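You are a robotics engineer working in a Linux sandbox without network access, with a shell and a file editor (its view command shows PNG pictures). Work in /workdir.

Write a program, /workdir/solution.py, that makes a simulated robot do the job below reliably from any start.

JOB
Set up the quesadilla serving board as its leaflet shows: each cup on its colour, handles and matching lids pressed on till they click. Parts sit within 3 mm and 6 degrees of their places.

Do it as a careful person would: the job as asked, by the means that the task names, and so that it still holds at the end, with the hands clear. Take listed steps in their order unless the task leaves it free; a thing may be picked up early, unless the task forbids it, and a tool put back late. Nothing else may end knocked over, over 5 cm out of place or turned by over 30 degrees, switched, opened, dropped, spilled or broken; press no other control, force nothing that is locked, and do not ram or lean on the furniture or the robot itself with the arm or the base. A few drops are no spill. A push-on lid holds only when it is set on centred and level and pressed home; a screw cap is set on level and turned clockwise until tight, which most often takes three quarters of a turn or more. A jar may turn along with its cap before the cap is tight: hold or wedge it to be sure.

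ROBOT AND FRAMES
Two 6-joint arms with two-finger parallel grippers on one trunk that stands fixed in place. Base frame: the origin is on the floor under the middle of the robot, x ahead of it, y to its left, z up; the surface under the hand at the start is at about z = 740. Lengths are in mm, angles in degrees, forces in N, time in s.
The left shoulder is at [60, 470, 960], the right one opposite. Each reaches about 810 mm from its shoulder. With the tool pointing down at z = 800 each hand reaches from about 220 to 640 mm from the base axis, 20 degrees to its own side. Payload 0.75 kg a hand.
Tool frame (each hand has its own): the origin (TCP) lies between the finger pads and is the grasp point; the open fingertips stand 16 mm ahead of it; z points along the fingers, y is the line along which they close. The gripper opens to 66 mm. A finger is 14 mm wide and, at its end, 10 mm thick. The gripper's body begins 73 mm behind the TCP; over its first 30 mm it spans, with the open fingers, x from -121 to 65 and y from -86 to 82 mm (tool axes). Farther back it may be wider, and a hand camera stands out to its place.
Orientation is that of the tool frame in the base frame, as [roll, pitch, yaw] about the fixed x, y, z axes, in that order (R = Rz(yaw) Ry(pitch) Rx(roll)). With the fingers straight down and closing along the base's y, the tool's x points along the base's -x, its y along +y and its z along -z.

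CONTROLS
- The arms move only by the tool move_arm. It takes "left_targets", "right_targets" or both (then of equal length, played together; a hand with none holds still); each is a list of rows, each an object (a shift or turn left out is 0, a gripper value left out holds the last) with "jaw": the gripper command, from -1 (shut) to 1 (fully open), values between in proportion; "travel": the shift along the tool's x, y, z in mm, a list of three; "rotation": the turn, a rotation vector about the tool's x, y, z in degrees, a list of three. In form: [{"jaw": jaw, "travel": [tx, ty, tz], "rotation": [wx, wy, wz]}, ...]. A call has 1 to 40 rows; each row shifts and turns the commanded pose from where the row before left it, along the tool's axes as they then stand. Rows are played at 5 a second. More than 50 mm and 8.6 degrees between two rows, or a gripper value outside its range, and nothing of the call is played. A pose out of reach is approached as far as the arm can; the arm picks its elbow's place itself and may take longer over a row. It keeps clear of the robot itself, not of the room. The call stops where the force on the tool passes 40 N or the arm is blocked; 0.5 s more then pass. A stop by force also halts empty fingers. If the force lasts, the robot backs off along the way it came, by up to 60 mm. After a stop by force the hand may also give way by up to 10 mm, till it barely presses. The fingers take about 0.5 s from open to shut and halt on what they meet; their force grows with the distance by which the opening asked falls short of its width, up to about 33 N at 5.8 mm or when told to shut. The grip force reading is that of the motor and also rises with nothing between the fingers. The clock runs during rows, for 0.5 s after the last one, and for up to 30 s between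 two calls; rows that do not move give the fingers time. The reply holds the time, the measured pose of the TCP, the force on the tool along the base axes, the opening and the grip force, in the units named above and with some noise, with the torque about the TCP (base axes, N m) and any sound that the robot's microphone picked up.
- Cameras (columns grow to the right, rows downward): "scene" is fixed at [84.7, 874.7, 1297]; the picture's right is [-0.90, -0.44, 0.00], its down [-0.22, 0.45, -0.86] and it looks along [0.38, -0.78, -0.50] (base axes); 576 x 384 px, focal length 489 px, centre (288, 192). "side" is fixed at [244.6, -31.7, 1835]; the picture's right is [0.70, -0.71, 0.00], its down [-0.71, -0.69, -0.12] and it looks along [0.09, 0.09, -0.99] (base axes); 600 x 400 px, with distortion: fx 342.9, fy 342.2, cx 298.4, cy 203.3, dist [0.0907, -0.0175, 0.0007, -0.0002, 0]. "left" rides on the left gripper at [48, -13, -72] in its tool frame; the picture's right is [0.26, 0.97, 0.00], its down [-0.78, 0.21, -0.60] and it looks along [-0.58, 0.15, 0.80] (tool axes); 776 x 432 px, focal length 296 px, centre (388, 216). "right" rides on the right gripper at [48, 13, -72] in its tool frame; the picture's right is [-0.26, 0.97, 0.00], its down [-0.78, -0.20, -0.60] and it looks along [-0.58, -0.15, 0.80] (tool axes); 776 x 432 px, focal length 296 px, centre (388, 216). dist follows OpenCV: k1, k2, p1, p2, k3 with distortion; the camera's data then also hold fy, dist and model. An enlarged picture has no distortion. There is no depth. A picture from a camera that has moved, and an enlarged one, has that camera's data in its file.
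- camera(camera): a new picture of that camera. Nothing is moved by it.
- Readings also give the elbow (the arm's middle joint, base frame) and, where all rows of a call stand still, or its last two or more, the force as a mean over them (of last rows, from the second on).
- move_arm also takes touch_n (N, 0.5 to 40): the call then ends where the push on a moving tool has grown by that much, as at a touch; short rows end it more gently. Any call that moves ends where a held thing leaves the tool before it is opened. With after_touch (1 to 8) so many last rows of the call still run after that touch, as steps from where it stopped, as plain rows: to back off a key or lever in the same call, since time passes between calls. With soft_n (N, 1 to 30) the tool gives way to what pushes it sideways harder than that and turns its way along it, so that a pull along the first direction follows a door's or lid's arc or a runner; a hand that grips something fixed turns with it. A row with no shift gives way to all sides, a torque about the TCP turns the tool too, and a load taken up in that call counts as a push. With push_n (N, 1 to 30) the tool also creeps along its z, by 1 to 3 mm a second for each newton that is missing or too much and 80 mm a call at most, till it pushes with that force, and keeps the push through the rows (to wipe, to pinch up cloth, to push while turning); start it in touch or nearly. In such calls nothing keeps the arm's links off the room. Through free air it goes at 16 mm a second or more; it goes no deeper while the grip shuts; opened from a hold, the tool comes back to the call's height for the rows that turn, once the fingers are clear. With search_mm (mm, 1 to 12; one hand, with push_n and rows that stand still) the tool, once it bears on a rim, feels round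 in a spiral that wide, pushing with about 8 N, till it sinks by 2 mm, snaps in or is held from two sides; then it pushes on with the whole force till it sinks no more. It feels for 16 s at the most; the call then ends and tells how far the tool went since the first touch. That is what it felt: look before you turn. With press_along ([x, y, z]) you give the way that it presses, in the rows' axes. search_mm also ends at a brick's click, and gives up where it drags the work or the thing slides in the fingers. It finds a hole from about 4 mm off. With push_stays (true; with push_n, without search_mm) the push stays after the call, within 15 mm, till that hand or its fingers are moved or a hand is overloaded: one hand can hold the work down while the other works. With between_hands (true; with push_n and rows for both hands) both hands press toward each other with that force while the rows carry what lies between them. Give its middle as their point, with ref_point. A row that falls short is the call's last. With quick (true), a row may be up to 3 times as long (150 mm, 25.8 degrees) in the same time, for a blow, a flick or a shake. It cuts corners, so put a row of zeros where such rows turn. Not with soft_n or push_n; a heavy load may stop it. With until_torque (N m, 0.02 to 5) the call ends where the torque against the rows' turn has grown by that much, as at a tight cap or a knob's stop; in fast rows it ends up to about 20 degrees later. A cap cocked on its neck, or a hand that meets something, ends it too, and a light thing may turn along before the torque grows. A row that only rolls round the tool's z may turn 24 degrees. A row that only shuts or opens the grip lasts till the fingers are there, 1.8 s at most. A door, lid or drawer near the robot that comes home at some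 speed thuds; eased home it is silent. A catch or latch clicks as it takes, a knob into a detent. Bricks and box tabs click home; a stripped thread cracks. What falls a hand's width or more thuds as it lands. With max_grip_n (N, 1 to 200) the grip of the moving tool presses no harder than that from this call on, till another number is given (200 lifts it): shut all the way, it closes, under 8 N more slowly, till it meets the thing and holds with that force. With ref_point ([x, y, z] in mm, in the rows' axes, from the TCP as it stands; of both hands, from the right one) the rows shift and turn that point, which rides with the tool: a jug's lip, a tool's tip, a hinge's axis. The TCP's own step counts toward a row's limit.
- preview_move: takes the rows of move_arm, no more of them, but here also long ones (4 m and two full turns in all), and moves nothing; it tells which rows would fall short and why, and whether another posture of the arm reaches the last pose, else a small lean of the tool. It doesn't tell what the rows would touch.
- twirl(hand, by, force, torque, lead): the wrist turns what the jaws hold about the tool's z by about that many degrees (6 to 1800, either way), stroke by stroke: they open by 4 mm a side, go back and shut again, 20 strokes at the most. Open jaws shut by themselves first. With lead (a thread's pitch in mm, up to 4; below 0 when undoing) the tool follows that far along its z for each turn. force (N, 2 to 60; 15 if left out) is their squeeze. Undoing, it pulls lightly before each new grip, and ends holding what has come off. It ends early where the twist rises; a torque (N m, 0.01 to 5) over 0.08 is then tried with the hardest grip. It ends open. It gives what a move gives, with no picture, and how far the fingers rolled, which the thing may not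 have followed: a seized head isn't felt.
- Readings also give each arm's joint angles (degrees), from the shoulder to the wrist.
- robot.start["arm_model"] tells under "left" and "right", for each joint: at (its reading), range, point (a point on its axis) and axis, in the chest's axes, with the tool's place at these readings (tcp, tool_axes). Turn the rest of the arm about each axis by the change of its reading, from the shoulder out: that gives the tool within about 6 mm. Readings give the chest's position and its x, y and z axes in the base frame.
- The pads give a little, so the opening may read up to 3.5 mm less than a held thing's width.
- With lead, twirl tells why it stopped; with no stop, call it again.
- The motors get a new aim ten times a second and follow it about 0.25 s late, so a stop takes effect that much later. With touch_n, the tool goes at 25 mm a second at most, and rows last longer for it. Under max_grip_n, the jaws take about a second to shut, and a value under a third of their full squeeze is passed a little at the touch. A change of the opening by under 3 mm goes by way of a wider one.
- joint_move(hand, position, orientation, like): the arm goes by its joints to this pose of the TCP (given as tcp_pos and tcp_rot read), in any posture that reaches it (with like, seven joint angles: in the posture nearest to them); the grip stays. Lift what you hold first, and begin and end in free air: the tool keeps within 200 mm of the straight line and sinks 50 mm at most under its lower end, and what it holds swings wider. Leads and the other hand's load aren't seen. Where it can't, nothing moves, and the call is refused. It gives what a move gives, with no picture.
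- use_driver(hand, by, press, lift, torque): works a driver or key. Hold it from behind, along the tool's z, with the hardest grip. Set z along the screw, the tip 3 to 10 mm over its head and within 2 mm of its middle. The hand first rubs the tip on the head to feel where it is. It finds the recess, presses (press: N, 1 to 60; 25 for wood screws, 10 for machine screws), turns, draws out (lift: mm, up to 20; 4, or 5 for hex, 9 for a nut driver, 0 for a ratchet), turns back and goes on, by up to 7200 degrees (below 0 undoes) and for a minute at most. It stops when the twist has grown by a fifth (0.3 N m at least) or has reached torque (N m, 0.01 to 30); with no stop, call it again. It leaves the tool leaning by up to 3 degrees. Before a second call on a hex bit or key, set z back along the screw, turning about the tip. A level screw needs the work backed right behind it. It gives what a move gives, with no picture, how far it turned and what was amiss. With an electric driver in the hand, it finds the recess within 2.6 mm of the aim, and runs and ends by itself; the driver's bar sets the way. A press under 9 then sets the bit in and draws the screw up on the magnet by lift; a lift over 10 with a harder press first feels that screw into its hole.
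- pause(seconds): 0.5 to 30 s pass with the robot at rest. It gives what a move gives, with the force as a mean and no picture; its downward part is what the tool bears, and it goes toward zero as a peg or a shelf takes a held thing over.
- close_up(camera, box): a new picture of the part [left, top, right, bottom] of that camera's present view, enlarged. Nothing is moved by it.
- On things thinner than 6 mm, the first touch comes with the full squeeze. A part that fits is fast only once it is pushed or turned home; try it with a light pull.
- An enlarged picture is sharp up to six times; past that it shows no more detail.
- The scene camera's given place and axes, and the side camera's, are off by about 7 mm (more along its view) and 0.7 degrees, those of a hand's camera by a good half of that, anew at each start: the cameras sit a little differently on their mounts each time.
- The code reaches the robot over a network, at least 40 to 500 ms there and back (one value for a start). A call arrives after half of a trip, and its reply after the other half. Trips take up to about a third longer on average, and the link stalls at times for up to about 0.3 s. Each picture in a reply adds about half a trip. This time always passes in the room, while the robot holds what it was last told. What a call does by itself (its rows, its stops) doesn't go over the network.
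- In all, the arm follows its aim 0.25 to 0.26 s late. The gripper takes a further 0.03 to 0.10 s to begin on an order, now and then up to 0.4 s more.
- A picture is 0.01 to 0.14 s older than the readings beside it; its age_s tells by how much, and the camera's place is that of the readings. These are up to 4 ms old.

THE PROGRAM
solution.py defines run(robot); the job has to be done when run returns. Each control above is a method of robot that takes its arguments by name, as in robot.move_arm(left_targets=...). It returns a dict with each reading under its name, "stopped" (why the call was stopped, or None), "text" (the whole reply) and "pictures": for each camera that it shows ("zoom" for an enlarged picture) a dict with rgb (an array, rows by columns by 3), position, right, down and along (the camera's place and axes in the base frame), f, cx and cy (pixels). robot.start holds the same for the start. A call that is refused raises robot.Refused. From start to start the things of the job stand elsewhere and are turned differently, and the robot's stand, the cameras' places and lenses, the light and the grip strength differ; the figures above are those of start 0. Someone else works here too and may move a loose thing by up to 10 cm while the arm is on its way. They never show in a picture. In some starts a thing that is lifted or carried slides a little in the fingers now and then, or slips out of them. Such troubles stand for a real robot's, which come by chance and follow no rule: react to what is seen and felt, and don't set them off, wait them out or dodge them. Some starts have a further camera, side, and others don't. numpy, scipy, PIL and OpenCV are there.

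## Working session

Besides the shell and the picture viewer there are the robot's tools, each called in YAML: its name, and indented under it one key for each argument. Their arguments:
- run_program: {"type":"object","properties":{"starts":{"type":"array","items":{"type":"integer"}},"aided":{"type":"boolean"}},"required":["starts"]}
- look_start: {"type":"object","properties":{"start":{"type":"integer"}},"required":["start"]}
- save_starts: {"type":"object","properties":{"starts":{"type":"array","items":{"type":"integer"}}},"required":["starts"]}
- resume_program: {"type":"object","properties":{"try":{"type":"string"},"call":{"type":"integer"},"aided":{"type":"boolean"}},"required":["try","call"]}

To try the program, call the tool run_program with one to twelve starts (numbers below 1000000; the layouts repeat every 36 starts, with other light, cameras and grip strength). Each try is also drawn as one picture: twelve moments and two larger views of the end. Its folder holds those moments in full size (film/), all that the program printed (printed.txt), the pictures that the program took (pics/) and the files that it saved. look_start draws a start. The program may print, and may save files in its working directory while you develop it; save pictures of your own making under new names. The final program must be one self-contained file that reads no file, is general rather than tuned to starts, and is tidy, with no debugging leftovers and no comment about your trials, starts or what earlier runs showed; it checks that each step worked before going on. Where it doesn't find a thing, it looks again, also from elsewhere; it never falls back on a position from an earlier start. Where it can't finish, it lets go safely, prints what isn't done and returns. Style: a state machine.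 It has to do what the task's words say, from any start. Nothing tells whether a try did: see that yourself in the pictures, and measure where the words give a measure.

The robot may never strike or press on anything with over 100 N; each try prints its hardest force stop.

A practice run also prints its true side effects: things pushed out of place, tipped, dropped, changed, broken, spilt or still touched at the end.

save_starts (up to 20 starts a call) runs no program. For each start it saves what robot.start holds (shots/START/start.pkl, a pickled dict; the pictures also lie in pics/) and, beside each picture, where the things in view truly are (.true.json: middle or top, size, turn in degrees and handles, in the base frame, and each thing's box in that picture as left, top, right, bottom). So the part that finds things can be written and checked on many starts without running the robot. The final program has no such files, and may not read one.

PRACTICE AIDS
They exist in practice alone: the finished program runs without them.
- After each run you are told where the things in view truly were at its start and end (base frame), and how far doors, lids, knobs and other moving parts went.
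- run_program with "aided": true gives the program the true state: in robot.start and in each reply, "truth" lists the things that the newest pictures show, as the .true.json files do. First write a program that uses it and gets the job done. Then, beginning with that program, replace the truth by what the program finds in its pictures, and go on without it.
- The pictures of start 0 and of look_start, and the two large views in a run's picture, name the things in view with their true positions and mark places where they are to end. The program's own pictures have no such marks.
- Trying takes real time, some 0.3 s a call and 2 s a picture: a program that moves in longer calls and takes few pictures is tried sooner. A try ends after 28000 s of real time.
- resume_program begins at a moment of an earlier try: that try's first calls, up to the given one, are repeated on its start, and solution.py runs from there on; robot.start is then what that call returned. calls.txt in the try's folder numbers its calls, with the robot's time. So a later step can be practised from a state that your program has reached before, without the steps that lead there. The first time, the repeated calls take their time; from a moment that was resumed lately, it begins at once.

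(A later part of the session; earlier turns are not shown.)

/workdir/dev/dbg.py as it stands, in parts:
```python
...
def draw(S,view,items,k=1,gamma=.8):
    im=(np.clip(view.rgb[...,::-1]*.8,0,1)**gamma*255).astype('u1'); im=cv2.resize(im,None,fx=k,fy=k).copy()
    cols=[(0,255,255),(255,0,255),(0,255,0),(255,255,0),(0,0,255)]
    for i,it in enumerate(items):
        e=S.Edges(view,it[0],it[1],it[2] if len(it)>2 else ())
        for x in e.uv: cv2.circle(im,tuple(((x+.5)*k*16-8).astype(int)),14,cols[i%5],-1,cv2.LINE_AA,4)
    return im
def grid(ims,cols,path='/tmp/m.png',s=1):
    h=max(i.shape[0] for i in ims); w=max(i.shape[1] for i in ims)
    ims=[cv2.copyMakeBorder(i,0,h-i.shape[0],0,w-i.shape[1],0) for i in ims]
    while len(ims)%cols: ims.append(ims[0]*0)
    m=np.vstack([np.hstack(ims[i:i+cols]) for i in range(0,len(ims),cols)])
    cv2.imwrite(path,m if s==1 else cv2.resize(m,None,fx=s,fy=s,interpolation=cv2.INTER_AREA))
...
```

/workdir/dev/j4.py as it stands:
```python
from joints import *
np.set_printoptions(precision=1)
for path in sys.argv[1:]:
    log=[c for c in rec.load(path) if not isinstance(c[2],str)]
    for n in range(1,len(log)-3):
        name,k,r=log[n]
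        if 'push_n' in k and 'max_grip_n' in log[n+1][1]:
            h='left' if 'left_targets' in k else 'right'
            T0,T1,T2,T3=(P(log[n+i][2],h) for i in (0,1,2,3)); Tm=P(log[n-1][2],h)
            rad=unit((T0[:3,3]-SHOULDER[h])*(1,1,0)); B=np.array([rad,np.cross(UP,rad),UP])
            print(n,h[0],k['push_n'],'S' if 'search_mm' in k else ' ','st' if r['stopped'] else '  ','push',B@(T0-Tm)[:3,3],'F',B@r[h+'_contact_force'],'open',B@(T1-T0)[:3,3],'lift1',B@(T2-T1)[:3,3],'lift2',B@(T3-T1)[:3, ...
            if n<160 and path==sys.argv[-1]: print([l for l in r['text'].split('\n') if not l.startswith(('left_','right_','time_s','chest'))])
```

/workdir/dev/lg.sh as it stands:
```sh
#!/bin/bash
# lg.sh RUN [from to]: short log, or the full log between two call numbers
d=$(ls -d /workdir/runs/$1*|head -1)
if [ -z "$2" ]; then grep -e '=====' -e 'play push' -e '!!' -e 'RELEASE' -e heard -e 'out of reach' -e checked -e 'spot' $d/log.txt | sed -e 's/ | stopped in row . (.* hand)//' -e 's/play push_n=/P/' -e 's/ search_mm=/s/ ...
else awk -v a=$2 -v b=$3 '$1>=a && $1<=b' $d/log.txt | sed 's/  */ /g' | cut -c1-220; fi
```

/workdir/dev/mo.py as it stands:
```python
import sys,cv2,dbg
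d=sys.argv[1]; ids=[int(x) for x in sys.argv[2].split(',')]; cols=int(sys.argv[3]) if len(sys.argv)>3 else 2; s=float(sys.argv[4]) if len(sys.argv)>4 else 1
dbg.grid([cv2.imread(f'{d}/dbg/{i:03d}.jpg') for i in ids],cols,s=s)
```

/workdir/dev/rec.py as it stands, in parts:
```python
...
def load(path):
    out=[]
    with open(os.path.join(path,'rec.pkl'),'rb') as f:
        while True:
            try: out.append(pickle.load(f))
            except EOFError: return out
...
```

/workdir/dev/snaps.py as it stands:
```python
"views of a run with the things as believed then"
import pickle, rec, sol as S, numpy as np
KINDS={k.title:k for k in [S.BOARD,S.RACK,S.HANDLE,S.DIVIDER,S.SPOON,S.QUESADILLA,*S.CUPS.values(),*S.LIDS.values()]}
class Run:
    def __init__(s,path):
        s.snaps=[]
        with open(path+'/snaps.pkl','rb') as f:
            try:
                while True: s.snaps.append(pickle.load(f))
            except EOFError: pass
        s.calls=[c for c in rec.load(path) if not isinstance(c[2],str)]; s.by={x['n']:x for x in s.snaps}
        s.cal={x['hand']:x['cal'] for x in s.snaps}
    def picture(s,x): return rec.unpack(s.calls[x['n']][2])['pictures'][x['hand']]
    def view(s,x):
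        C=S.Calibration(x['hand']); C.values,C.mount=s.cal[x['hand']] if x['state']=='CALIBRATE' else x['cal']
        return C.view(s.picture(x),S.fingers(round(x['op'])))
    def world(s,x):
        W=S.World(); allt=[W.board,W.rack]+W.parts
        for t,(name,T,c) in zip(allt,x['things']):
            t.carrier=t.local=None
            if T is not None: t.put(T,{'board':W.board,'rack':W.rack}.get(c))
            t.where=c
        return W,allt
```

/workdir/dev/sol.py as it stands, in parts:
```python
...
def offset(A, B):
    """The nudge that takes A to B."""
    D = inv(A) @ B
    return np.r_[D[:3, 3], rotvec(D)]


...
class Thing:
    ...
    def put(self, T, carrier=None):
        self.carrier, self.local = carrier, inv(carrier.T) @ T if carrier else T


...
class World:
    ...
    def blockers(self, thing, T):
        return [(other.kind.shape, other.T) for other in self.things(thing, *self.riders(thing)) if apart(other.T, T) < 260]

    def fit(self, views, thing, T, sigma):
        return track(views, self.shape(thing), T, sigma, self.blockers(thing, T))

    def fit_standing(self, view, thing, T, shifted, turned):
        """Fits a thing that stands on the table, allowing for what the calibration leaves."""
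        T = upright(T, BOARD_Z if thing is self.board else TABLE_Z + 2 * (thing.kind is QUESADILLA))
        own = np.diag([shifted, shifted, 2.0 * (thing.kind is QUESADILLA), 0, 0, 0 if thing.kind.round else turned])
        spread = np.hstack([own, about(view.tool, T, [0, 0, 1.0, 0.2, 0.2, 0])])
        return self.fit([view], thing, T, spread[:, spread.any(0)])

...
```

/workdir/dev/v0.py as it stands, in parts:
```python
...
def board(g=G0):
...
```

```bash
cd /workdir/dev; ls ../runs/*/rec.pkl; python j4.py ../runs/015_start2 ../runs/016_start15 | cut -c1-330
```

```text
../runs/008_start0/rec.pkl
../runs/008_start13/rec.pkl
../runs/008_start9/rec.pkl
../runs/009_start13/rec.pkl
../runs/009_start9/rec.pkl
../runs/010_start9/rec.pkl
../runs/011_start9/rec.pkl
../runs/012_start9/rec.pkl
../runs/013_start9/rec.pkl
../runs/015_start2/rec.pkl
../runs/016_start15/rec.pkl
64 r 14 S st push [ 0.3  0.5 -4.8] F [-4.8 -0.3  1.2] open [-0.4  0.2  0.4] lift1 [-1.8  0.7 15.5] lift2 [  2.0   0.7  38.8]
89 r 14 S st push [-1.1  0.8 -7.8] F [-2.7  1.7  0.7] open [ 0.0  0.0  0.1] lift1 [ 2.7 -0.1 13.8] lift2 [-0.3  0.1 37.7]
115 l 3      push [ 1.2  0.0 -6.7] F [-1.8  0.1  8.0] open [-0.6 -0.2 -3.4] lift1 [-3.3  0.7  1.9] lift2 [-0.9 -0.8 24.5]
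141 r 3      push [ -0.4  -0.2 -10.3] F [-0.8 -0.3  7.0] open [-0.3 -0.3 -2.7] lift1 [-4.5 -0.8  2.3] lift2 [-2.6 -0.1 26.0]
169 l 3      push [  0.9  -0.3 -10.2] F [-6.6 -1.1  7.5] open [-0.2 -0.2 -6.4] lift1 [-4.2 -1.1 -0.2] lift2 [-0.7 -1.1 22.5]
194 l 3      push [  0.1  -0.3 -10.5] F [-4.2  0.4  9.5] open [ 0.6 -0.7 -2.4] lift1 [-5.2 -0.8 -1.1] lift2 [ 1.0 -0.7 26.0]
220 l 3      push [ 1.2 -0.1 -7.9] F [-9.0  0.5  7.4] open [-1.8  0.1 -5.3] lift1 [-3.7  0.3  1.6] lift2 [-0.1  0.9 26.2]
245 l 3      push [  1.5  -0.2 -10.7] F [-2.0  1.4  9.5] open [-0.9 -0.2 -5.7] lift1 [-4.8 -0.1  2.1] lift2 [-0.2 -0.6 27.2]
342 r 14 S st push [ 0.4  0.3 -0.9] F [-1.8  0.8  4.2] open [ 0.1  0.1  0.1] lift1 [-2.2  1.7 10.1] lift2 [-1.2 -2.0 33.4]
369 r 14 S st push [-0.2  0.5 -1.3] F [-1.5  0.4  0.2] open [ 0.0  0.0  0.1] lift1 [-0.1  0.4 11.8] lift2 [-0.0 -1.0 37.3]
411 r 14 S st push [ 1.4 -0.2 -1.5] F [-1.5  0.1  5.3] open [-0.0  0.3  0.1] lift1 [-1.9  0.7 13.1] lift2 [ 0.2 -2.1 36.6]
456 r 7 S    push [  0.3   1.0 -17.7] F [-11.6   1.3   7.4] open [ 0.4 -0.7 -2.3] lift1 [ 0.1 -1.6  2.3] lift2 [ 0.4 -0.8 28.1]
485 r 7 S st push [  1.2   1.5 -15.2] F [-3.6  0.7  3.6] open [ 0.4  0.0  0.3] lift1 [-0.2  1.2  8.7] lift2 [-1.7  0.8 31.1]
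519 l 3      push [ 1.0 -0.4  0.2] F [-2.8 -0.1  3.3] open [-1.0  0.2 -6.4] lift1 [-2.0 -2.2  3.7] lift2 [-0.2  0.5 44.9]
99 r 14 S st push [ -0.1   0.4 -10.9] F [-3.5  0.7  3.6] open [-0.1  0.4 -0.1] lift1 [-2.6 -0.5 10.9] lift2 [-0.2 -0.8 34.3]
["right joints allow a turn about the tool's z of: [110.0, -230.0]", 'the right tool went since the first touch: [-0.6, 0.5, -10.8]', 'heard: snap', 'stopped in row 3 (right hand): it sank and bears again, or is held from two sides; the commanded pose is now the measured one']
126 l 14 S st push [-0.4 -0.5 -8.9] F [-4.6 -0.2  1.4] open [ 0.0  0.0  0.0] lift1 [  1.1   1.8  14.4] lift2 [ 0.4 -0.7 38.6]
["left joints allow a turn about the tool's z of: [200.0, -140.0]", 'the left tool went since the first touch: [-0.3, 0.2, -0.8]', 'heard: snap', 'stopped in row 3 (left hand): it sank and bears again, or is held from two sides; the commanded pose is now the measured one']
151 l 3      push [ 0.3 -0.5 -8.9] F [-0.5 -1.6  9.3] open [-0.1 -0.3  0.1] lift1 [-4.1  1.3  3.1] lift2 [-1.3 -1.4 26.5]
["left joints allow a turn about the tool's z of: [230.0, -110.0]"]
177 l 3      push [ 0.9  0.1 -9.1] F [  0.6   0.8  10.5] open [ 0.0 -0.4  0.1] lift1 [-5.7 -0.1 -1.0] lift2 [ 0.1 -0.7 24.6]
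203 l 3      push [ 0.5  0.1 -7.5] F [-3.6 -1.1 11.4] open [ 0.1 -0.1  0.2] lift1 [-3.4  0.6  3.2] lift2 [-0.8  0.3 28.2]
230 l 7 S st push [ -0.6   0.3 -10.5] F [ 1.1  0.8  6.1] open [-0.3 -0.0  0.5] lift1 [ 4.0 -0.4 15.8] lift2 [-2.9  2.2 37.6]
256 l 3      push [ 0.3 -0.0 -9.0] F [-1.5  0.7  6.8] open [-0.1 -0.1  0.1] lift1 [-6.0 -0.7  1.8] lift2 [ 2.1 -0.6 29.2]
340 r 6 S    push [ 0.2 -0.4 -6.8] F [ 9.3 -0.4  8.0] open [-0.1  0.1  0.1] lift1 [-5.0 -0.4  8.9] lift2 [-1.7 -0.3 31.4]
365 r 14 S st push [ 0.3 -0.1 -4.0] F [-5.5 -0.4 -0.2] open [-0.1  0.1  0.2] lift1 [ 1.0 -0.1 18.2] lift2 [-0.9 -1.5 43.1]
390 r 14 S st push [ 1.4  0.0 -2.0] F [-3.7  0.3  3.4] open [ 0.7 -0.4  0.3] lift1 [-0.2 -0.4 17.1] lift2 [-3.5 -0.5 39.5]
473 r 3      push [ 0.6 -0.0  0.0] F [ 0.8 -1.2  2.4] open [ 1.3 -0.3  0.1] lift1 [-0.0 -2.6 16.7] lift2 [-1.7  2.3 43.8]
```

```bash
cd /workdir/dev; cat x2.py; cat ed.py; cat dbg.py; python mo.py ../runs/015_start2 $(grep -E '^4(1[89]|2[0-9]|3[0-9]|6[01]) fit' ../runs/015_start2/log.txt | awk '{print $3}' | tr '\n' ',' | sed 's/,$//' | cut -d, -f1,2,3,6,8,9) 2 1; ./lg.sh 015_start2 416 461
```

```text
import rec
def run(robot):
    robot=rec.Recorder(robot); a=Arm(robot,'left'); r=Arm(robot,'right'); r.anchor(); r.travel(parked('right')); h='left'
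    a.learn=lambda *x:None
    a.anchor(); T=flat(426,44,880,0)@pose(DOWN); a.travel(shift(z=40)@T); a.anchor()
    def to(C,n=1):
        rows=[]
        for P in [nudge(a.command,offset(a.command,C)*(i+1)/n) for i in range(n)]:
            s=offset(a.command,P); a.command=P; rows.append({'travel':s[:3].tolist(),'rotation':s[3:].tolist()})
        a.play(rows+[{}])
    def dq(j,d,n=1): q=inverse(h,a.command); q[j]+=d; to(forward(h,q),n)
    to(shift(z=-60)@a.command,6)
    for i in range(5): to(shift(z=-1.5)@a.command)
    for i in range(8): dq(2,-.3)
    for i in range(8): dq(2,.3)
    for d in (-1.2,0,1.2,0,-1.2,1.2): dq(2,d)
    for d in (-2.4,2.4): dq(2,d,8)
    u=unit(np.array([366,-426,0.]))
    for d in (1,1,1,1,1,-1,-1,-1,-1,-1,-1): to(shift(*u*d)@a.command)
    for d in (.3,.3,.3,.3,-.3,-.3,-.3,-.3): dq(4,d)
    to(a.command@turn(2,9.6),40); to(a.command@turn(2,-9.6),2); to(shift(z=-9.6)@a.command,40)
def sub(path,*pairs):
    s=open(path).read()
    for a,b in pairs:
        assert s.count(a)==1,(path,a,s.count(a))
        s=s.replace(a,b)
    open(path,'w').write(s)
import numpy as np, cv2
def draw(S,view,items,k=1,gamma=.8):
    im=(np.clip(view.rgb[...,::-1]*.8,0,1)**gamma*255).astype('u1'); im=cv2.resize(im,None,fx=k,fy=k).copy()
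    cols=[(0,255,255),(255,0,255),(0,255,0),(255,255,0),(0,0,255)]
    for i,it in enumerate(items):
        e=S.Edges(view,it[0],it[1],it[2] if len(it)>2 else ())
        for x in e.uv: cv2.circle(im,tuple(((x+.5)*k*16-8).astype(int)),14,cols[i%5],-1,cv2.LINE_AA,4)
    return im
def grid(ims,cols,path='/tmp/m.png',s=1):
    h=max(i.shape[0] for i in ims); w=max(i.shape[1] for i in ims)
    ims=[cv2.copyMakeBorder(i,0,h-i.shape[0],0,w-i.shape[1],0) for i in ims]
    while len(ims)%cols: ims.append(ims[0]*0)
    m=np.vstack([np.hstack(ims[i:i+cols]) for i in range(0,len(ims),cols)])
    cv2.imwrite(path,m if s==1 else cv2.resize(m,None,fx=s,fy=s,interpolation=cv2.INTER_AREA))
def agree(S,view,shape,T,blockers=(),k=1):
    from fitdim import measure
    im=draw(S,view,[],k); e=S.Edges(view,shape,T,blockers); f,w=measure(e,3,1.0); a=w/np.maximum(e.weight,1e-6)/(1+(f/1.35)**2)**2
    for x,q,ww in zip(e.uv,a,e.weight):
        if ww>.15: cv2.circle(im,tuple(((x+.5)*k*16-8).astype(int)),int(12+14*ww),(0,255,0) if q>.6 else (0,255,255) if q>.25 else (255,0,255),-1,cv2.LINE_AA,4)
    return im
416 fit 149 board sup 0.76 seen 222 share 0.38 d [-0.4 0.4 0.5 -0.0 0.0 -0.1] at [377.3 -94.1 764.5]
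416 fit 150 green lid sup 0.94 seen 70 share 0.73 d [ 0.4 -0.2 0.2 0.0 0.0 0.0] at [ 441.9 -146.9 784.1]
416 checked green lid [ 0.4 0.2 0.2 -0.0 -0.0 135.0] ok
416 ===== spoon from [309.8 142.2 742.8] to [105.0 63.0] right cost 2.9 lean 32 open 19
417 move r 1 [ 445.8 -145.4 885.3] err [0.9 0.8 7.7] 0.8 Fz -0.6 op 66.0 
419 move r 14 [314.8 113.9 882.5] err [-0.9 0.7 -1.5] 0.3 Fz -0.8 op 66.0 
420 fit 151 rack sup 0.80 seen 338 share 0.75 d [-0.7 0.2 -0.7 -0.1 -0.1 0.2] at [380.0 206.0 739.3]
421 move r 3 [312.2 131.4 850.1] err [-1.9 -0.1 -0.3] 0.3 Fz 0.7 op 66.0 
422 fit 152 rack sup 0.81 seen 327 share 0.74 d [ 0.1 0.4 -0.7 -0.0 -0.1 0.0] at [380.4 206.0 739.3]
422 -- GRASP
423 move r 3 [311.7 136.7 839.6] err [ 0.4 -0.4 -1.9] 0.5 Fz 0.6 op 18.9 
424 move r 3 [310.9 140.8 825.8] err [ 0.9 0.4 -0.4] 0.1 Fz 2.5 op 18.9 
425 move r 2 [310.9 140.8 820.8] err [ 0.1 0.7 -0.0] 0.1 Fz 2.3 op 18.9 
426 play max_grip_n=200 [311.1 141.8 820.4] op 3.9 grip 33.2 F [1.3 0.6 5.5] 
427 move r 3 [311.1 141.8 828.4] err [-0.4 0.5 3.3] 0.4 Fz -2.6 op 3.9 
428 move r 5 [311.1 141.8 865.4] err [ 0.1 -1.1 0.7] 0.3 Fz -3.2 op 3.9 
428 -- ALIGN
429 move r 18 [ 443.1 -198.7 894.1] err [ 2.7 -2.3 0.7] 0.6 Fz 1.7 op 3.9 
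430 fit 153 spoon sup 0.77 seen 101 share 0.78 d [ 0.2 0.3 -0.0 0.2 -0.3 0.0] at [ 445.8 -200.0 817.4]
430 fit 154 spoon sup 0.79 seen 102 share 0.79 d [-0.3 0.4 0.9 0.2 -1.3 0.1] at [ 445.6 -200.5 818.3]
430 fit 155 board sup 0.63 seen 239 share 0.42 d [-0.5 -0.0 0.2 0.1 -0.1 -0.2] at [377.2 -93.6 764.2]
431 move r 6 [ 442.7 -198.2 852.8] err [0.5 1.7 3.6] 0.4 Fz 2.1 op 3.9 
432 fit 156 spoon sup 0.73 seen 102 share 0.79 d [-3.2 0.1 -0.2 -0.1 2.1 -0.0] at [ 443.6 -198.8 779.0]
432 fit 157 spoon sup 0.75 seen 102 share 0.79 d [-4.2 0.2 0.8 -0.0 2.9 0.0] at [ 443.5 -199.7 779.9]
432 fit 158 board sup 0.58 seen 185 share 0.33 d [ 0.5 -0.1 0.7 -0.0 -0.0 0.2] at [377.1 -94.1 764.7]
433 move r 4 [ 443.3 -198.1 848.3] err [-0.7 -0.1 0.7] 0.6 Fz 1.9 op 3.9 
433 -- INSERT
434 move r 2 [ 443.3 -198.1 845.3] err [-1.4 0.2 0.3] 0.4 Fz 2.2 op 3.9 
435 move r 1 [ 443.3 -198.1 845.2] err [-1.6 -0.6 -1.5] 0.3 Fz 0.8 op 3.9 
436 move r 1 [ 443.3 -198.1 843.4] err [-1.0 -0.5 -0.2] 0.2 Fz 0.6 op 3.9 
437 move r 1 [ 443.3 -198.1 843.0] err [ 1.3 -0.4 0.5] 0.3 Fz 0.4 op 3.9 
438 move r 4 [ 443.3 -198.1 838.8] err [2.6 0.3 3.2] 0.5 Fz 5.3 op 3.9 
439 play push_n=3 [ 446.4 -197.2 842.0] op 3.9 grip 33.4 F [-4.8 -3.9 5.9] 
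440 play push_n=7 search_mm=3.0 [ 447.3 -196.8 840.9] op 3.9 grip 32.7 F [5.8 5.3 8.2] the right went: [0.6, 0.4, -1.3]
440 !! INSERT: the spoon does not go down into its place
440 -- RECOVER
442 move r 3 [ 447.4 -197.2 848.9] err [-3.3 -6.5 -6.4] 1.7 Fz -3.1 op 3.9 
443 move r 5 [ 447.4 -197.2 880.9] err [-1.7 -5.9 -7.3] 1.7 Fz -3.2 op 3.9 
443 -- ALIGN
444 move r 2 [ 445.8 -203.1 925.6] err [-2.8 -4.6 -9.3] 1.8 Fz -2.7 op 3.9 
446 move r 5 [ 443.3 -198.1 894.6] err [-0.2 2.0 1.6] 0.4 Fz 2.8 op 3.9 
447 fit 159 spoon sup 0.71 seen 102 share 0.80 d [-2.4 -0.2 0.3 -0.0 1.4 -0.0] at [ 443.4 -197.7 819.0]
447 fit 160 spoon sup 0.75 seen 100 share 0.78 d [-5.1 0.1 3.7 0.2 1.6 0.1] at [ 443.1 -200.4 822.4]
447 fit 161 board sup 0.66 seen 247 share 0.43 d [-0.9 0.1 0.2 0.1 -0.0 -0.2] at [377.1 -93.2 764.2]
448 move r 6 [ 442.7 -196.9 852.6] err [ 1.0 -1.1 2.0] 0.4 Fz 2.4 op 3.9 
449 fit 162 spoon sup 0.75 seen 103 share 0.79 d [-0.3 -0.3 0.7 -0.5 0.4 -0.2] at [ 444.4 -197.9 777.5]
449 fit 163 spoon sup 0.77 seen 93 share 0.73 d [-4.6 -0.1 1.3 -0.4 5.2 -0.1] at [ 444.3 -202.2 778.1]
449 fit 164 board sup 0.59 seen 196 share 0.35 d [ 0.7 -0.2 0.5 -0.0 -0.1 0.2] at [377.0 -93.9 764.5]
450 move r 3 [ 443.3 -197.6 847.2] err [-0.1 -1.7 1.0] 0.5 Fz 1.8 op 3.9 
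450 -- INSERT
451 move r 2 [ 443.3 -197.6 844.2] err [-0.6 1.0 -0.6] 0.3 Fz 1.7 op 3.9 
452 move r 1 [ 443.3 -197.6 843.2] err [-0.8 -0.8 -1.5] 0.1 Fz 0.7 op 3.9 
453 move r 1 [ 443.3 -197.6 841.4] err [ 0.2 -0.6 -0.7] 0.2 Fz 1.8 op 3.9 
454 move r 3 [ 443.3 -197.6 837.7] err [2.4 0.3 2.4] 0.5 Fz 3.3 op 3.9 
455 play push_n=3 [ 445.8 -196.7 839.5] op 4.0 grip 33.2 F [-4.8 -1.3 5.0] 
456 play push_n=7 search_mm=3.5 [ 445.8 -195.7 821.8] op 4.0 grip 33.0 F [-10.2 -5.6 7.4] the right went: [0.0, 0.8, -3.0]
456 -- RELEASE height -5.4 off [2.6 2.5]
457 play max_grip_n=200.0 [ 446.5 -196.0 819.5] op 12.8 grip 0.0 F [-4.5 -2.1 1.2] 
458 move r 3 [ 446.5 -196.0 827.5] err [ 0.8 -1.3 -5.8] 0.8 Fz -4.3 op 12.8 
459 move r 4 [ 446.5 -196.0 851.5] err [ 0.3 -0.5 -4.1] 0.5 Fz -3.3 op 12.8 
460 move r 3 [ 446.9 -225.1 880.2] err [-2.2 1.9 -4.6] 0.5 Fz -3.1 op 65.8 
460 -- CHECK
461 fit 165 board sup 0.57 seen 414 share 0.69 d [-0.1 0.4 0.6 0.0 0.1 -0.2] at [377.3 -93.8 764.6]
461 fit 166 spoon sup 0.71 seen 98 share 0.79 d [ 0.2 -0.6 0.3 3.9 0.9 -0.5] at [ 443.5 -197.0 750.8]
461 checked spoon [ 0.2 -0.6 0.3 3.9 0.9 -0.5] ok
461 ===== spoon from [301.7 191.8 743.3] to [105.0 0.0] right cost 5.9 lean 48 open 19
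```

View /tmp/m.png

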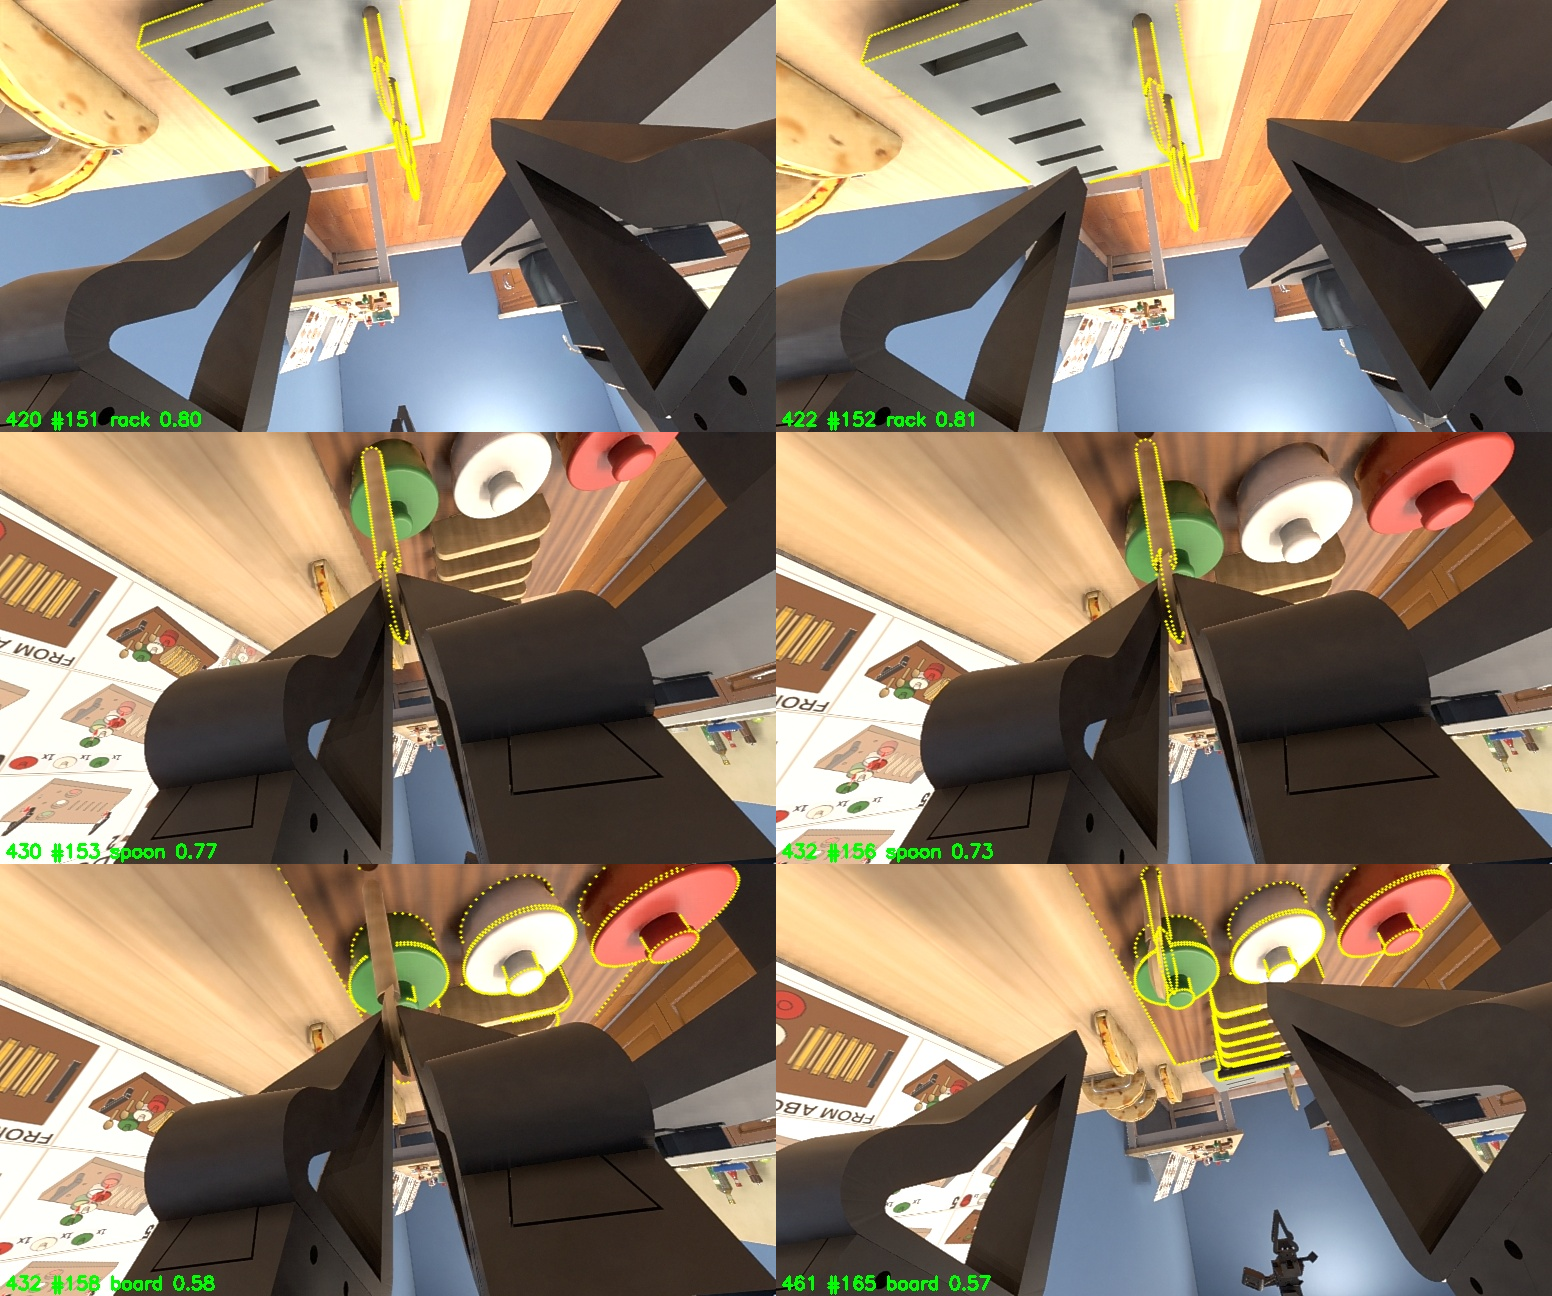

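```bash
cd /workdir/dev; cat > j5.py <<'E'
from joints import *
import glob
for path in sorted(glob.glob('../runs/01*/rec.pkl')):
    log=[c for c in rec.load(path[:-8]) if not isinstance(c[2],str)]
    for n in range(1,len(log)):
        name,k,r=log[n]
        if 'search_mm' in k:
            print(path[8:11],n,k['push_n'],k['search_mm'],'%.1fs'%(r['time_s']-log[n-1][2]['time_s']),[l[-95:] for l in r['text'].split('\n') if not l.startswith(('left_','right_','time_s','chest')) and 'joints allow' not in l and 'sank and bears' not in l], 'S' if r['stopped'] else '')
E
python j5.py | cut -c1-200 | sed 's/tool went since the first touch//'
```

```text
010 69 12 3 2.4s ['the left : [1.0, -0.1, -1.7]', 'heard: snap'] S
010 97 12 3 8.6s ['the right : [-2.4, -3.2, -10.9]', 'heard: snap'] S
010 125 12 3 6.1s ['the left : [-0.8, 2.0, -11.9]'] S
010 152 12 3 10.2s ['the left : [-1.7, 2.5, -12.2]'] S
010 180 12 3 9.4s ['the right : [-3.1, -6.2, -5.3]'] S
012 152 10 3 4.8s ['the right : [-0.5, -0.1, -7.4]'] S
013 69 14 3 2.1s ['the left : [0.7, -0.5, -0.9]', 'heard: snap'] S
013 98 14 3 6.6s ['the right : [1.6, 6.5, -10.0]'] S
013 116 14 3 2.2s ['the right : [0.2, -0.5, -0.8]', 'heard: snap'] S
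013 147 10 3 16.8s ['the left : [2.5, 2.3, -0.7]'] 
013 164 10 3 18.2s ['the left : [-2.1, 0.6, -1.8]'] 
013 218 10 3 17.6s ['the left : [-1.0, 1.7, -0.9]'] 
013 245 10 3 17.4s ['the left : [-4.4, 1.5, -1.1]'] 
013 271 10 3 8.1s ['the left : [-3.4, 0.9, -11.8]'] S
013 353 6 3 18.1s ['the right : [1.6, -1.9, -0.9]'] 
013 404 14 3 2.1s ['the right : [0.4, 0.6, -1.2]', 'heard: snap'] S
013 430 14 3 2.3s ['the right : [0.3, 0.4, -0.5]', 'heard: snap'] S
013 472 14 3 17.4s ['the right : [0.2, 0.0, -1.1]'] 
013 486 14 3 8.1s ['the right : [0.9, -0.8, -3.4]', 'heard: snap'] S
013 528 10 3 19.4s ['the left : [2.7, -2.2, -0.7]'] 
013 542 10 3 2.8s ['the left : [0.1, -0.7, -16.1]'] S
013 612 10 3 18.4s ['the left : [2.7, -3.6, -1.6]'] 
015 64 14 3.0 2.6s ['the right : [-0.4, -0.3, -0.9]', 'heard: snap'] S
015 89 14 3.0 4.0s ['the right : [-1.1, 0.0, -1.4]', 'heard: snap'] S
015 342 14 3.0 2.1s ['the right : [-0.1, 0.4, -1.0]', 'heard: snap'] S
015 369 14 3.0 3.4s ['the right : [-0.7, -0.5, -1.0]', 'heard: snap'] S
015 411 14 3.5 2.4s ['the right : [0.4, 0.1, -1.1]', 'heard: snap'] S
015 440 7 3.0 17.6s ['the right : [0.6, 0.4, -1.3]'] 
015 456 7 3.5 18.6s ['the right : [0.0, 0.8, -3.0]'] 
015 485 7 3.0 3.5s ['the right : [0.5, 2.0, -15.0]'] S
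015 512 7 3.0 17.5s [' can: row 3 (row 3: joint 2 at its end (1 is at the shoulder); short by 0.0 mm and 0.0 degrees)', 'the left : [-0.4, 0.6, -2.4]'] 
016 99 14 3.0 16.0s ['the right : [-0.6, 0.5, -10.8]', 'heard: snap'] S
016 126 14 3.0 2.6s ['the left : [-0.3, 0.2, -0.8]', 'heard: snap'] S
016 230 7 3.0 6.7s ['the left : [-0.3, 0.5, -10.4]'] S
016 340 6 3.0 17.6s ['the right : [-0.5, -1.2, -6.2]'] 
016 365 14 3.0 2.1s ['the right : [-0.2, -0.3, -1.0]', 'heard: snap'] S
016 390 14 3.0 2.4s ['the right : [-0.1, 0.2, -1.0]', 'heard: snap'] S
016 416 14 3.0 15.5s ['the right : [2.6, 2.3, -6.0]'] S
016 431 14 3.5 18.3s ['the right : [5.5, 3.4, -4.4]'] 
016 444 14 4.0 17.6s ['the right : [-2.4, -3.6, 0.9]'] 
```

```bash
cd /workdir/dev; cat > c2.py <<'E'
from snaps import *; from sol import *; import dbg
np.set_printoptions(suppress=True,precision=1,linewidth=200,floatmode='fixed')
ims=[]
for path in ('../runs/016_start15','../runs/015_start2'):
    R=Run(path)
    for x in R.snaps:
        if x['state']=='CHECK' and 'cup' in x['things'][x['part']][0]:
            W,allt=R.world(x); v=R.view(x); part=allt[x['part']]
            f=W.fit_standing(v,W.board,W.board.T,2,1); W.board.put(f.T)
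            out=[]
            for sg in ([1.5,1.5,.5,0,0,0],[1.5,1.5,2,4,4,0],[2.5,2.5,3,7,7,0]):
                f=W.fit([v],part,part.T,sg); out.append('%.2f %s'%(f.support,offset(part.T,f.T)[:5]))
            print(x['n'],part.kind.title,*out); ims.append(dbg.draw(S,v,[(part.kind.shape,f.T,W.blockers(part,f.T))]))
dbg.grid(ims,2,s=.8)
E
python c2.py
```

```text
290 red cup 0.74 [-0.6 -0.2 -0.4  0.0  0.0] 0.77 [-0.9 -0.3 -0.9 -0.1  0.9] 0.76 [-1.2 -0.5 -0.9 -0.4  1.3]
314 white cup 0.83 [-0.5  0.1  0.2  0.0  0.0] 0.82 [-0.2 -0.0  0.4 -0.2 -0.7] 0.83 [-0.3 -0.0  0.5 -0.2 -0.6]
345 green cup 0.48 [-1.5  0.5  0.1  0.0  0.0] 0.64 [  3.8   0.7   7.1  -0.2 -11.3] 0.77 [  5.9   1.5   7.1   1.4 -14.6]
278 red cup 0.90 [-0.3 -0.0 -0.3  0.0  0.0] 0.91 [-0.1 -0.3 -0.8 -0.6 -0.2] 0.91 [-0.0 -0.5 -0.9 -1.0 -0.3]
301 white cup 0.75 [-0.3 -0.1  0.2  0.0  0.0] 0.75 [-0.2 -0.0  0.3  0.2 -0.3] 0.75 [-0.3 -0.0  0.4  0.2 -0.2]
324 green cup 0.92 [-0.4 -0.0 -0.2  0.0  0.0] 0.95 [-0.1  0.1 -0.6  0.3 -0.5] 0.95 [ 0.0  0.2 -0.7  0.4 -0.7]
```

View /tmp/m.png

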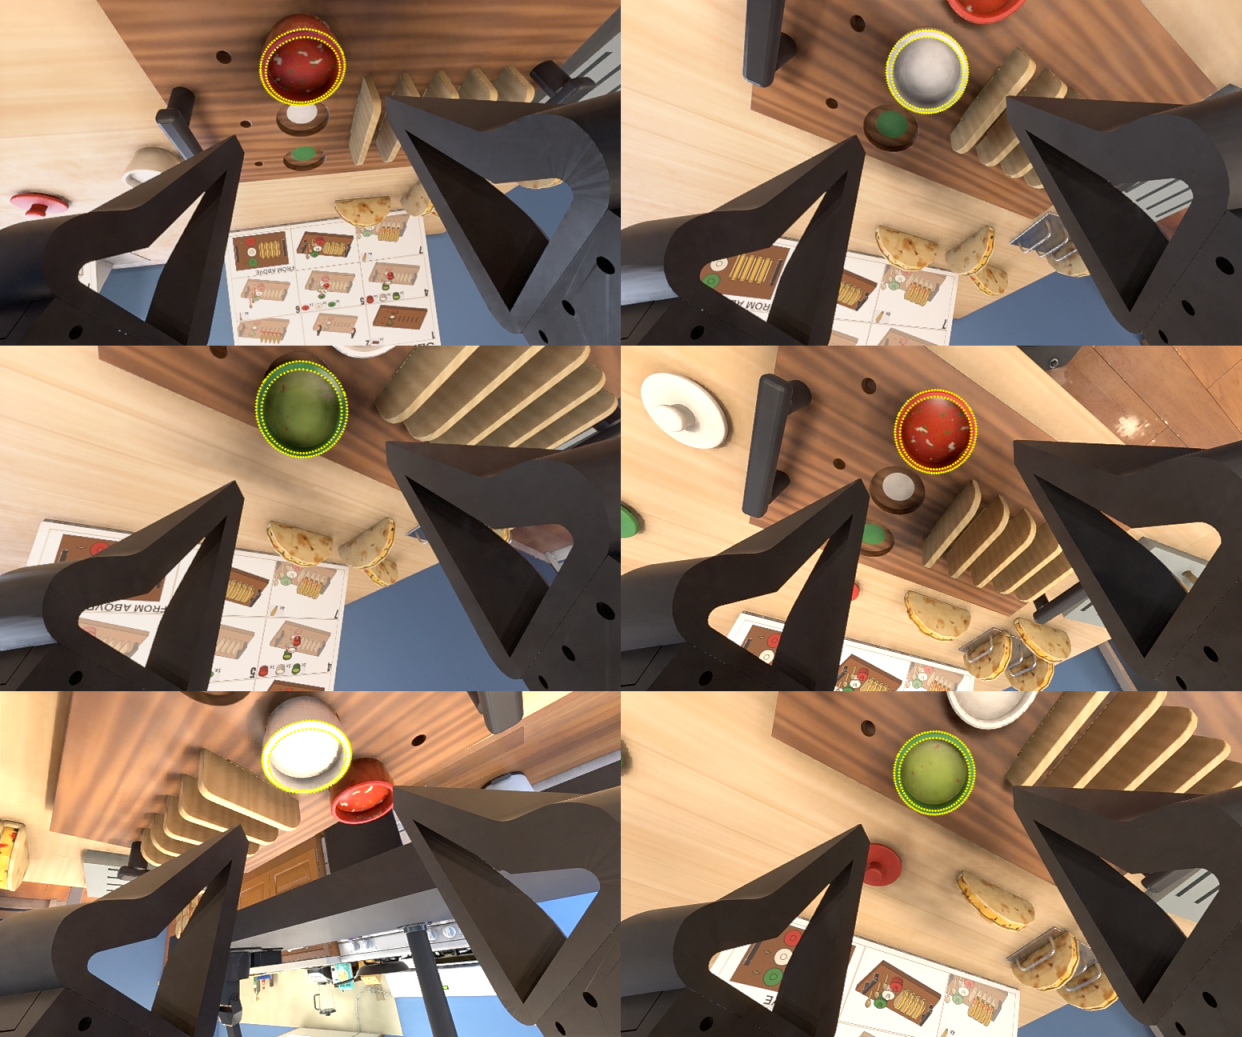

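```bash
cd /workdir/dev; ./lg.sh 015_start2 374 398; python joints.py ../runs/015_start2 375 398 | cut -c1-200
```

```text
374 fit 135 board sup 0.64 seen 329 share 0.55 d [-0.7 0.0 0.7 -0.0 -0.0 0.0] at [377.0 -94.6 764.7]
374 fit 136 white lid sup 0.94 seen 69 share 0.73 d [0.5 0.5 0.3 0.0 0.0 0.0] at [ 379.3 -148.0 784.5]
374 checked white lid [ -0.5 0.9 0.3 0.0 -0.0 120.0] ok
374 ===== green lid from [ 565.5 -380.9 739.7] to [54.0 63.0] right cost 0.0 lean 0 open 34
375 move r 1 [ 381.9 -147.9 884.7] err [-0.6 -0.6 5.4] 0.2 Fz -3.3 op 66.2 
377 move r 11 [ 568.7 -380.1 837.7] err [-1.3 -0.1 -0.2] 0.5 Fz 2.4 op 66.2 
378 fit 137 green lid sup 0.95 seen 96 share 1.00 d [ 0.4 1.1 1.0 -0.0 -0.0 -0.0] at [ 565.9 -379.8 741.0]
379 move r 3 [ 569.0 -379.0 801.0] err [-3.6 0.3 -3.6] 0.6 Fz 1.4 op 66.2 
380 fit 138 green lid sup 0.94 seen 96 share 1.00 d [-0.3 -0.1 1.4 -0.0 -0.0 0.0] at [ 565.6 -379.9 741.4]
380 -- GRASP
381 move r 3 [ 568.7 -379.1 789.4] err [-1.2 -0.4 -1.3] 0.5 Fz 1.5 op 33.9 
382 move r 3 [ 568.7 -379.1 774.4] err [-0.2 -0.5 0.1] 0.7 Fz 2.3 op 33.9 
383 move r 3 [ 568.7 -379.1 769.4] err [ 2.7 -0.4 0.6] 0.4 Fz 1.3 op 33.9 
384 move r 2 [ 568.7 -379.1 769.4] err [3.5 0.8 5.3] 0.5 Fz -3.5 op 33.9 
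385 move r 3 [ 568.7 -379.1 769.4] err [2.4 0.8 5.0] 0.4 Fz -2.7 op 33.9 
386 move r 3 [ 568.7 -379.1 769.4] err [3.6 1.3 5.2] 0.7 Fz -3.4 op 33.9 
386 !! GRASP: the hand does not get to the green lid
386 -- RECOVER
388 play max_grip_n=200.0 [ 572.2 -378.0 775.1] op 42.0 grip 0.1 F [ 3.0 0.2 -1.9] 
389 move r 3 [ 572.2 -378.0 783.1] err [-0.6 -0.2 1.0] 0.6 Fz -3.1 op 42.0 
390 move r 5 [ 572.2 -378.0 815.1] err [1.5 1.4 4.5] 0.4 Fz -3.0 op 42.0 
390 ===== green lid from [ 565.6 -379.9 741.4] to [54.0 63.0] right cost 0.0 lean 0 open 34
391 move r 2 [ 573.8 -376.5 864.1] err [0.6 1.2 4.6] 0.3 Fz -3.7 op 42.0 
393 move r 4 [ 568.7 -379.1 839.4] err [ 0.2 -1.1 0.1] 0.3 Fz 2.0 op 66.0 
394 fit 139 green lid sup 0.96 seen 96 share 1.00 d [ 0.1 -0.1 1.0 -0.0 -0.0 -0.0] at [ 565.6 -380.1 741.0]
395 move r 3 [ 568.8 -379.2 801.1] err [ 1.3 0.6 -0.6] 0.3 Fz 2.0 op 66.0 
396 fit 140 green lid sup 0.94 seen 97 share 1.00 d [ 0.2 -0.1 1.4 -0.0 -0.0 0.0] at [ 565.8 -380.2 741.4]
396 -- GRASP
397 move r 3 [ 569.0 -379.3 789.4] err [-0.6 1.6 0.1] 0.2 Fz 2.5 op 34.0 
398 move r 3 [ 569.0 -379.3 774.4] err [ 0.2 -0.3 -0.4] 0.3 Fz 1.6 op 34.0 
375 r  3 q [-54.00  77.00] dcmd [ 0.00 -0.75  0.34 -0.13  0.24  0.05] dq [-0.03 -0.71 -0.05  0.08  0.54 -0.08] lag [-0.19 -1.43 -0.13  0.17 -0.09 -0.34]
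377 r 15 q [-39.00  61.00] dcmd [-34.93  17.08 -15.86  -0.10   0.94 -18.05] dq [-34.98  15.12 -15.62   0.10   0.16 -18.53] lag [-0.02  0.05 -0.82 -0.01  0.52  0.24]
379 r  6 q [-35.00  62.00] dcmd [ 0.42  3.50  1.04 -0.39 -4.53  0.55] dq [ 0.37  3.92  0.99 -0.48 -3.93  0.80] lag [ 0.03 -0.38 -0.77  0.08 -0.07 -0.01]
381 r  6 q [-33.00  62.00] dcmd [-0.37  1.26 -0.41  0.01 -0.86 -0.08] dq [-0.17  1.23 -0.36  0.11 -0.95  0.01] lag [-0.17 -0.35 -0.82 -0.03  0.02 -0.10]
382 r  5 q [-32.00  61.00] dcmd [ 0.01  1.58 -0.04  0.00 -1.54 -0.39] dq [-0.05  1.70 -0.40  0.06 -1.10 -0.44] lag [-0.11 -0.47 -0.46 -0.08 -0.42 -0.05]
383 r  5 q [-31.00  61.00] dcmd [ 0.03  0.56 -0.02 -0.00 -0.54  0.43] dq [ 0.01  0.69 -0.38 -0.16 -0.81  0.61] lag [-0.08 -0.59 -0.10  0.08 -0.15 -0.23]
384 r  4 q [-32.00  61.00] dcmd [ 0.06 -2.77  0.53  0.34 -0.31 -0.32] dq [ 0.03 -0.76  0.48  0.24 -0.40 -0.38] lag [-0.05 -2.60 -0.04  0.17 -0.06 -0.17]
385 r  5 q [-32.00  62.00] dcmd [ 0.00  0.00  0.00 -0.00 -0.00  0.00] dq [-0.01 -0.09  0.25  0.10 -0.06 -0.06] lag [-0.05 -2.51 -0.29  0.07 -0.01 -0.11]
386 r  5 q [-32.00  62.00] dcmd [ 0.00  0.00 -0.00  0.00  0.00 -0.00] dq [-0.03  0.02 -0.11  0.17 -0.19 -0.11] lag [-0.02 -2.54 -0.18 -0.10  0.19 -0.00]
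387 r  3 q [-32.00  62.00] dcmd [ 0.00  0.00  0.00  0.00  0.00  0.00] dq [-0.01 -0.02  0.00 -0.00  0.02  0.09] lag [-0.01 -2.52 -0.18 -0.09  0.16 -0.09]
388 r  3 q [-32.00  62.00] dcmd [ 0.00  0.00  0.00  0.00  0.00  0.00] dq [-0.01 -0.05  0.04  0.00  0.01 -0.01] lag [ 0.00 -2.46 -0.22 -0.10  0.15 -0.08]
389 r  5 q [-33.00  61.00] dcmd [-0.05 -1.18 -0.67  0.30  1.68 -0.03] dq [-0.02 -0.66 -0.66  0.04  1.93 -0.09] lag [-0.03 -2.98 -0.24  0.17 -0.10 -0.02]
390 r  7 q [-36.00  60.00] dcmd [ 0.01 -2.92 -1.80 -0.00  4.07  0.01] dq [ 0.03 -3.41 -0.96  0.30  3.59 -0.09] lag [-0.05 -2.49 -1.08 -0.14  0.37  0.08]
391 r  4 q [-40.00  57.00] dcmd [ 0.01 -3.56 -3.40  0.32  6.78 -0.14] dq [ 0.01 -3.65 -3.24  0.29  6.82 -0.13] lag [-0.05 -2.40 -1.24 -0.10  0.34  0.07]
393 r  8 q [-38.00  60.00] dcmd [ 0.00  3.44  4.58 -0.96 -4.47  0.51] dq [-0.04  1.36  3.69 -1.06 -4.18  0.54] lag [ 0.00 -0.28 -0.14 -0.04  0.01  0.17]
395 r  6 q [-35.00  61.00] dcmd [ 0.36  3.41  1.60 -0.01 -5.00  0.08] dq [ 0.17  3.72  1.13 -0.09 -4.84  0.28] lag [ 0.18 -0.60  0.33  0.04 -0.14 -0.03]
397 r  6 q [-34.00  62.00] dcmd [-0.04  0.98  0.53 -0.00 -1.53 -0.43] dq [ 0.11  0.86  0.70  0.07 -1.44 -0.07] lag [ 0.03 -0.47  0.17 -0.03 -0.23 -0.38]
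398 r  5 q [-32.00  62.00] dcmd [-0.41  1.59  0.16 -0.00 -1.76 -0.11] dq [-0.22  1.62  0.19 -0.01 -1.92 -0.45] lag [-0.16 -0.50  0.14 -0.02 -0.07 -0.04]
```

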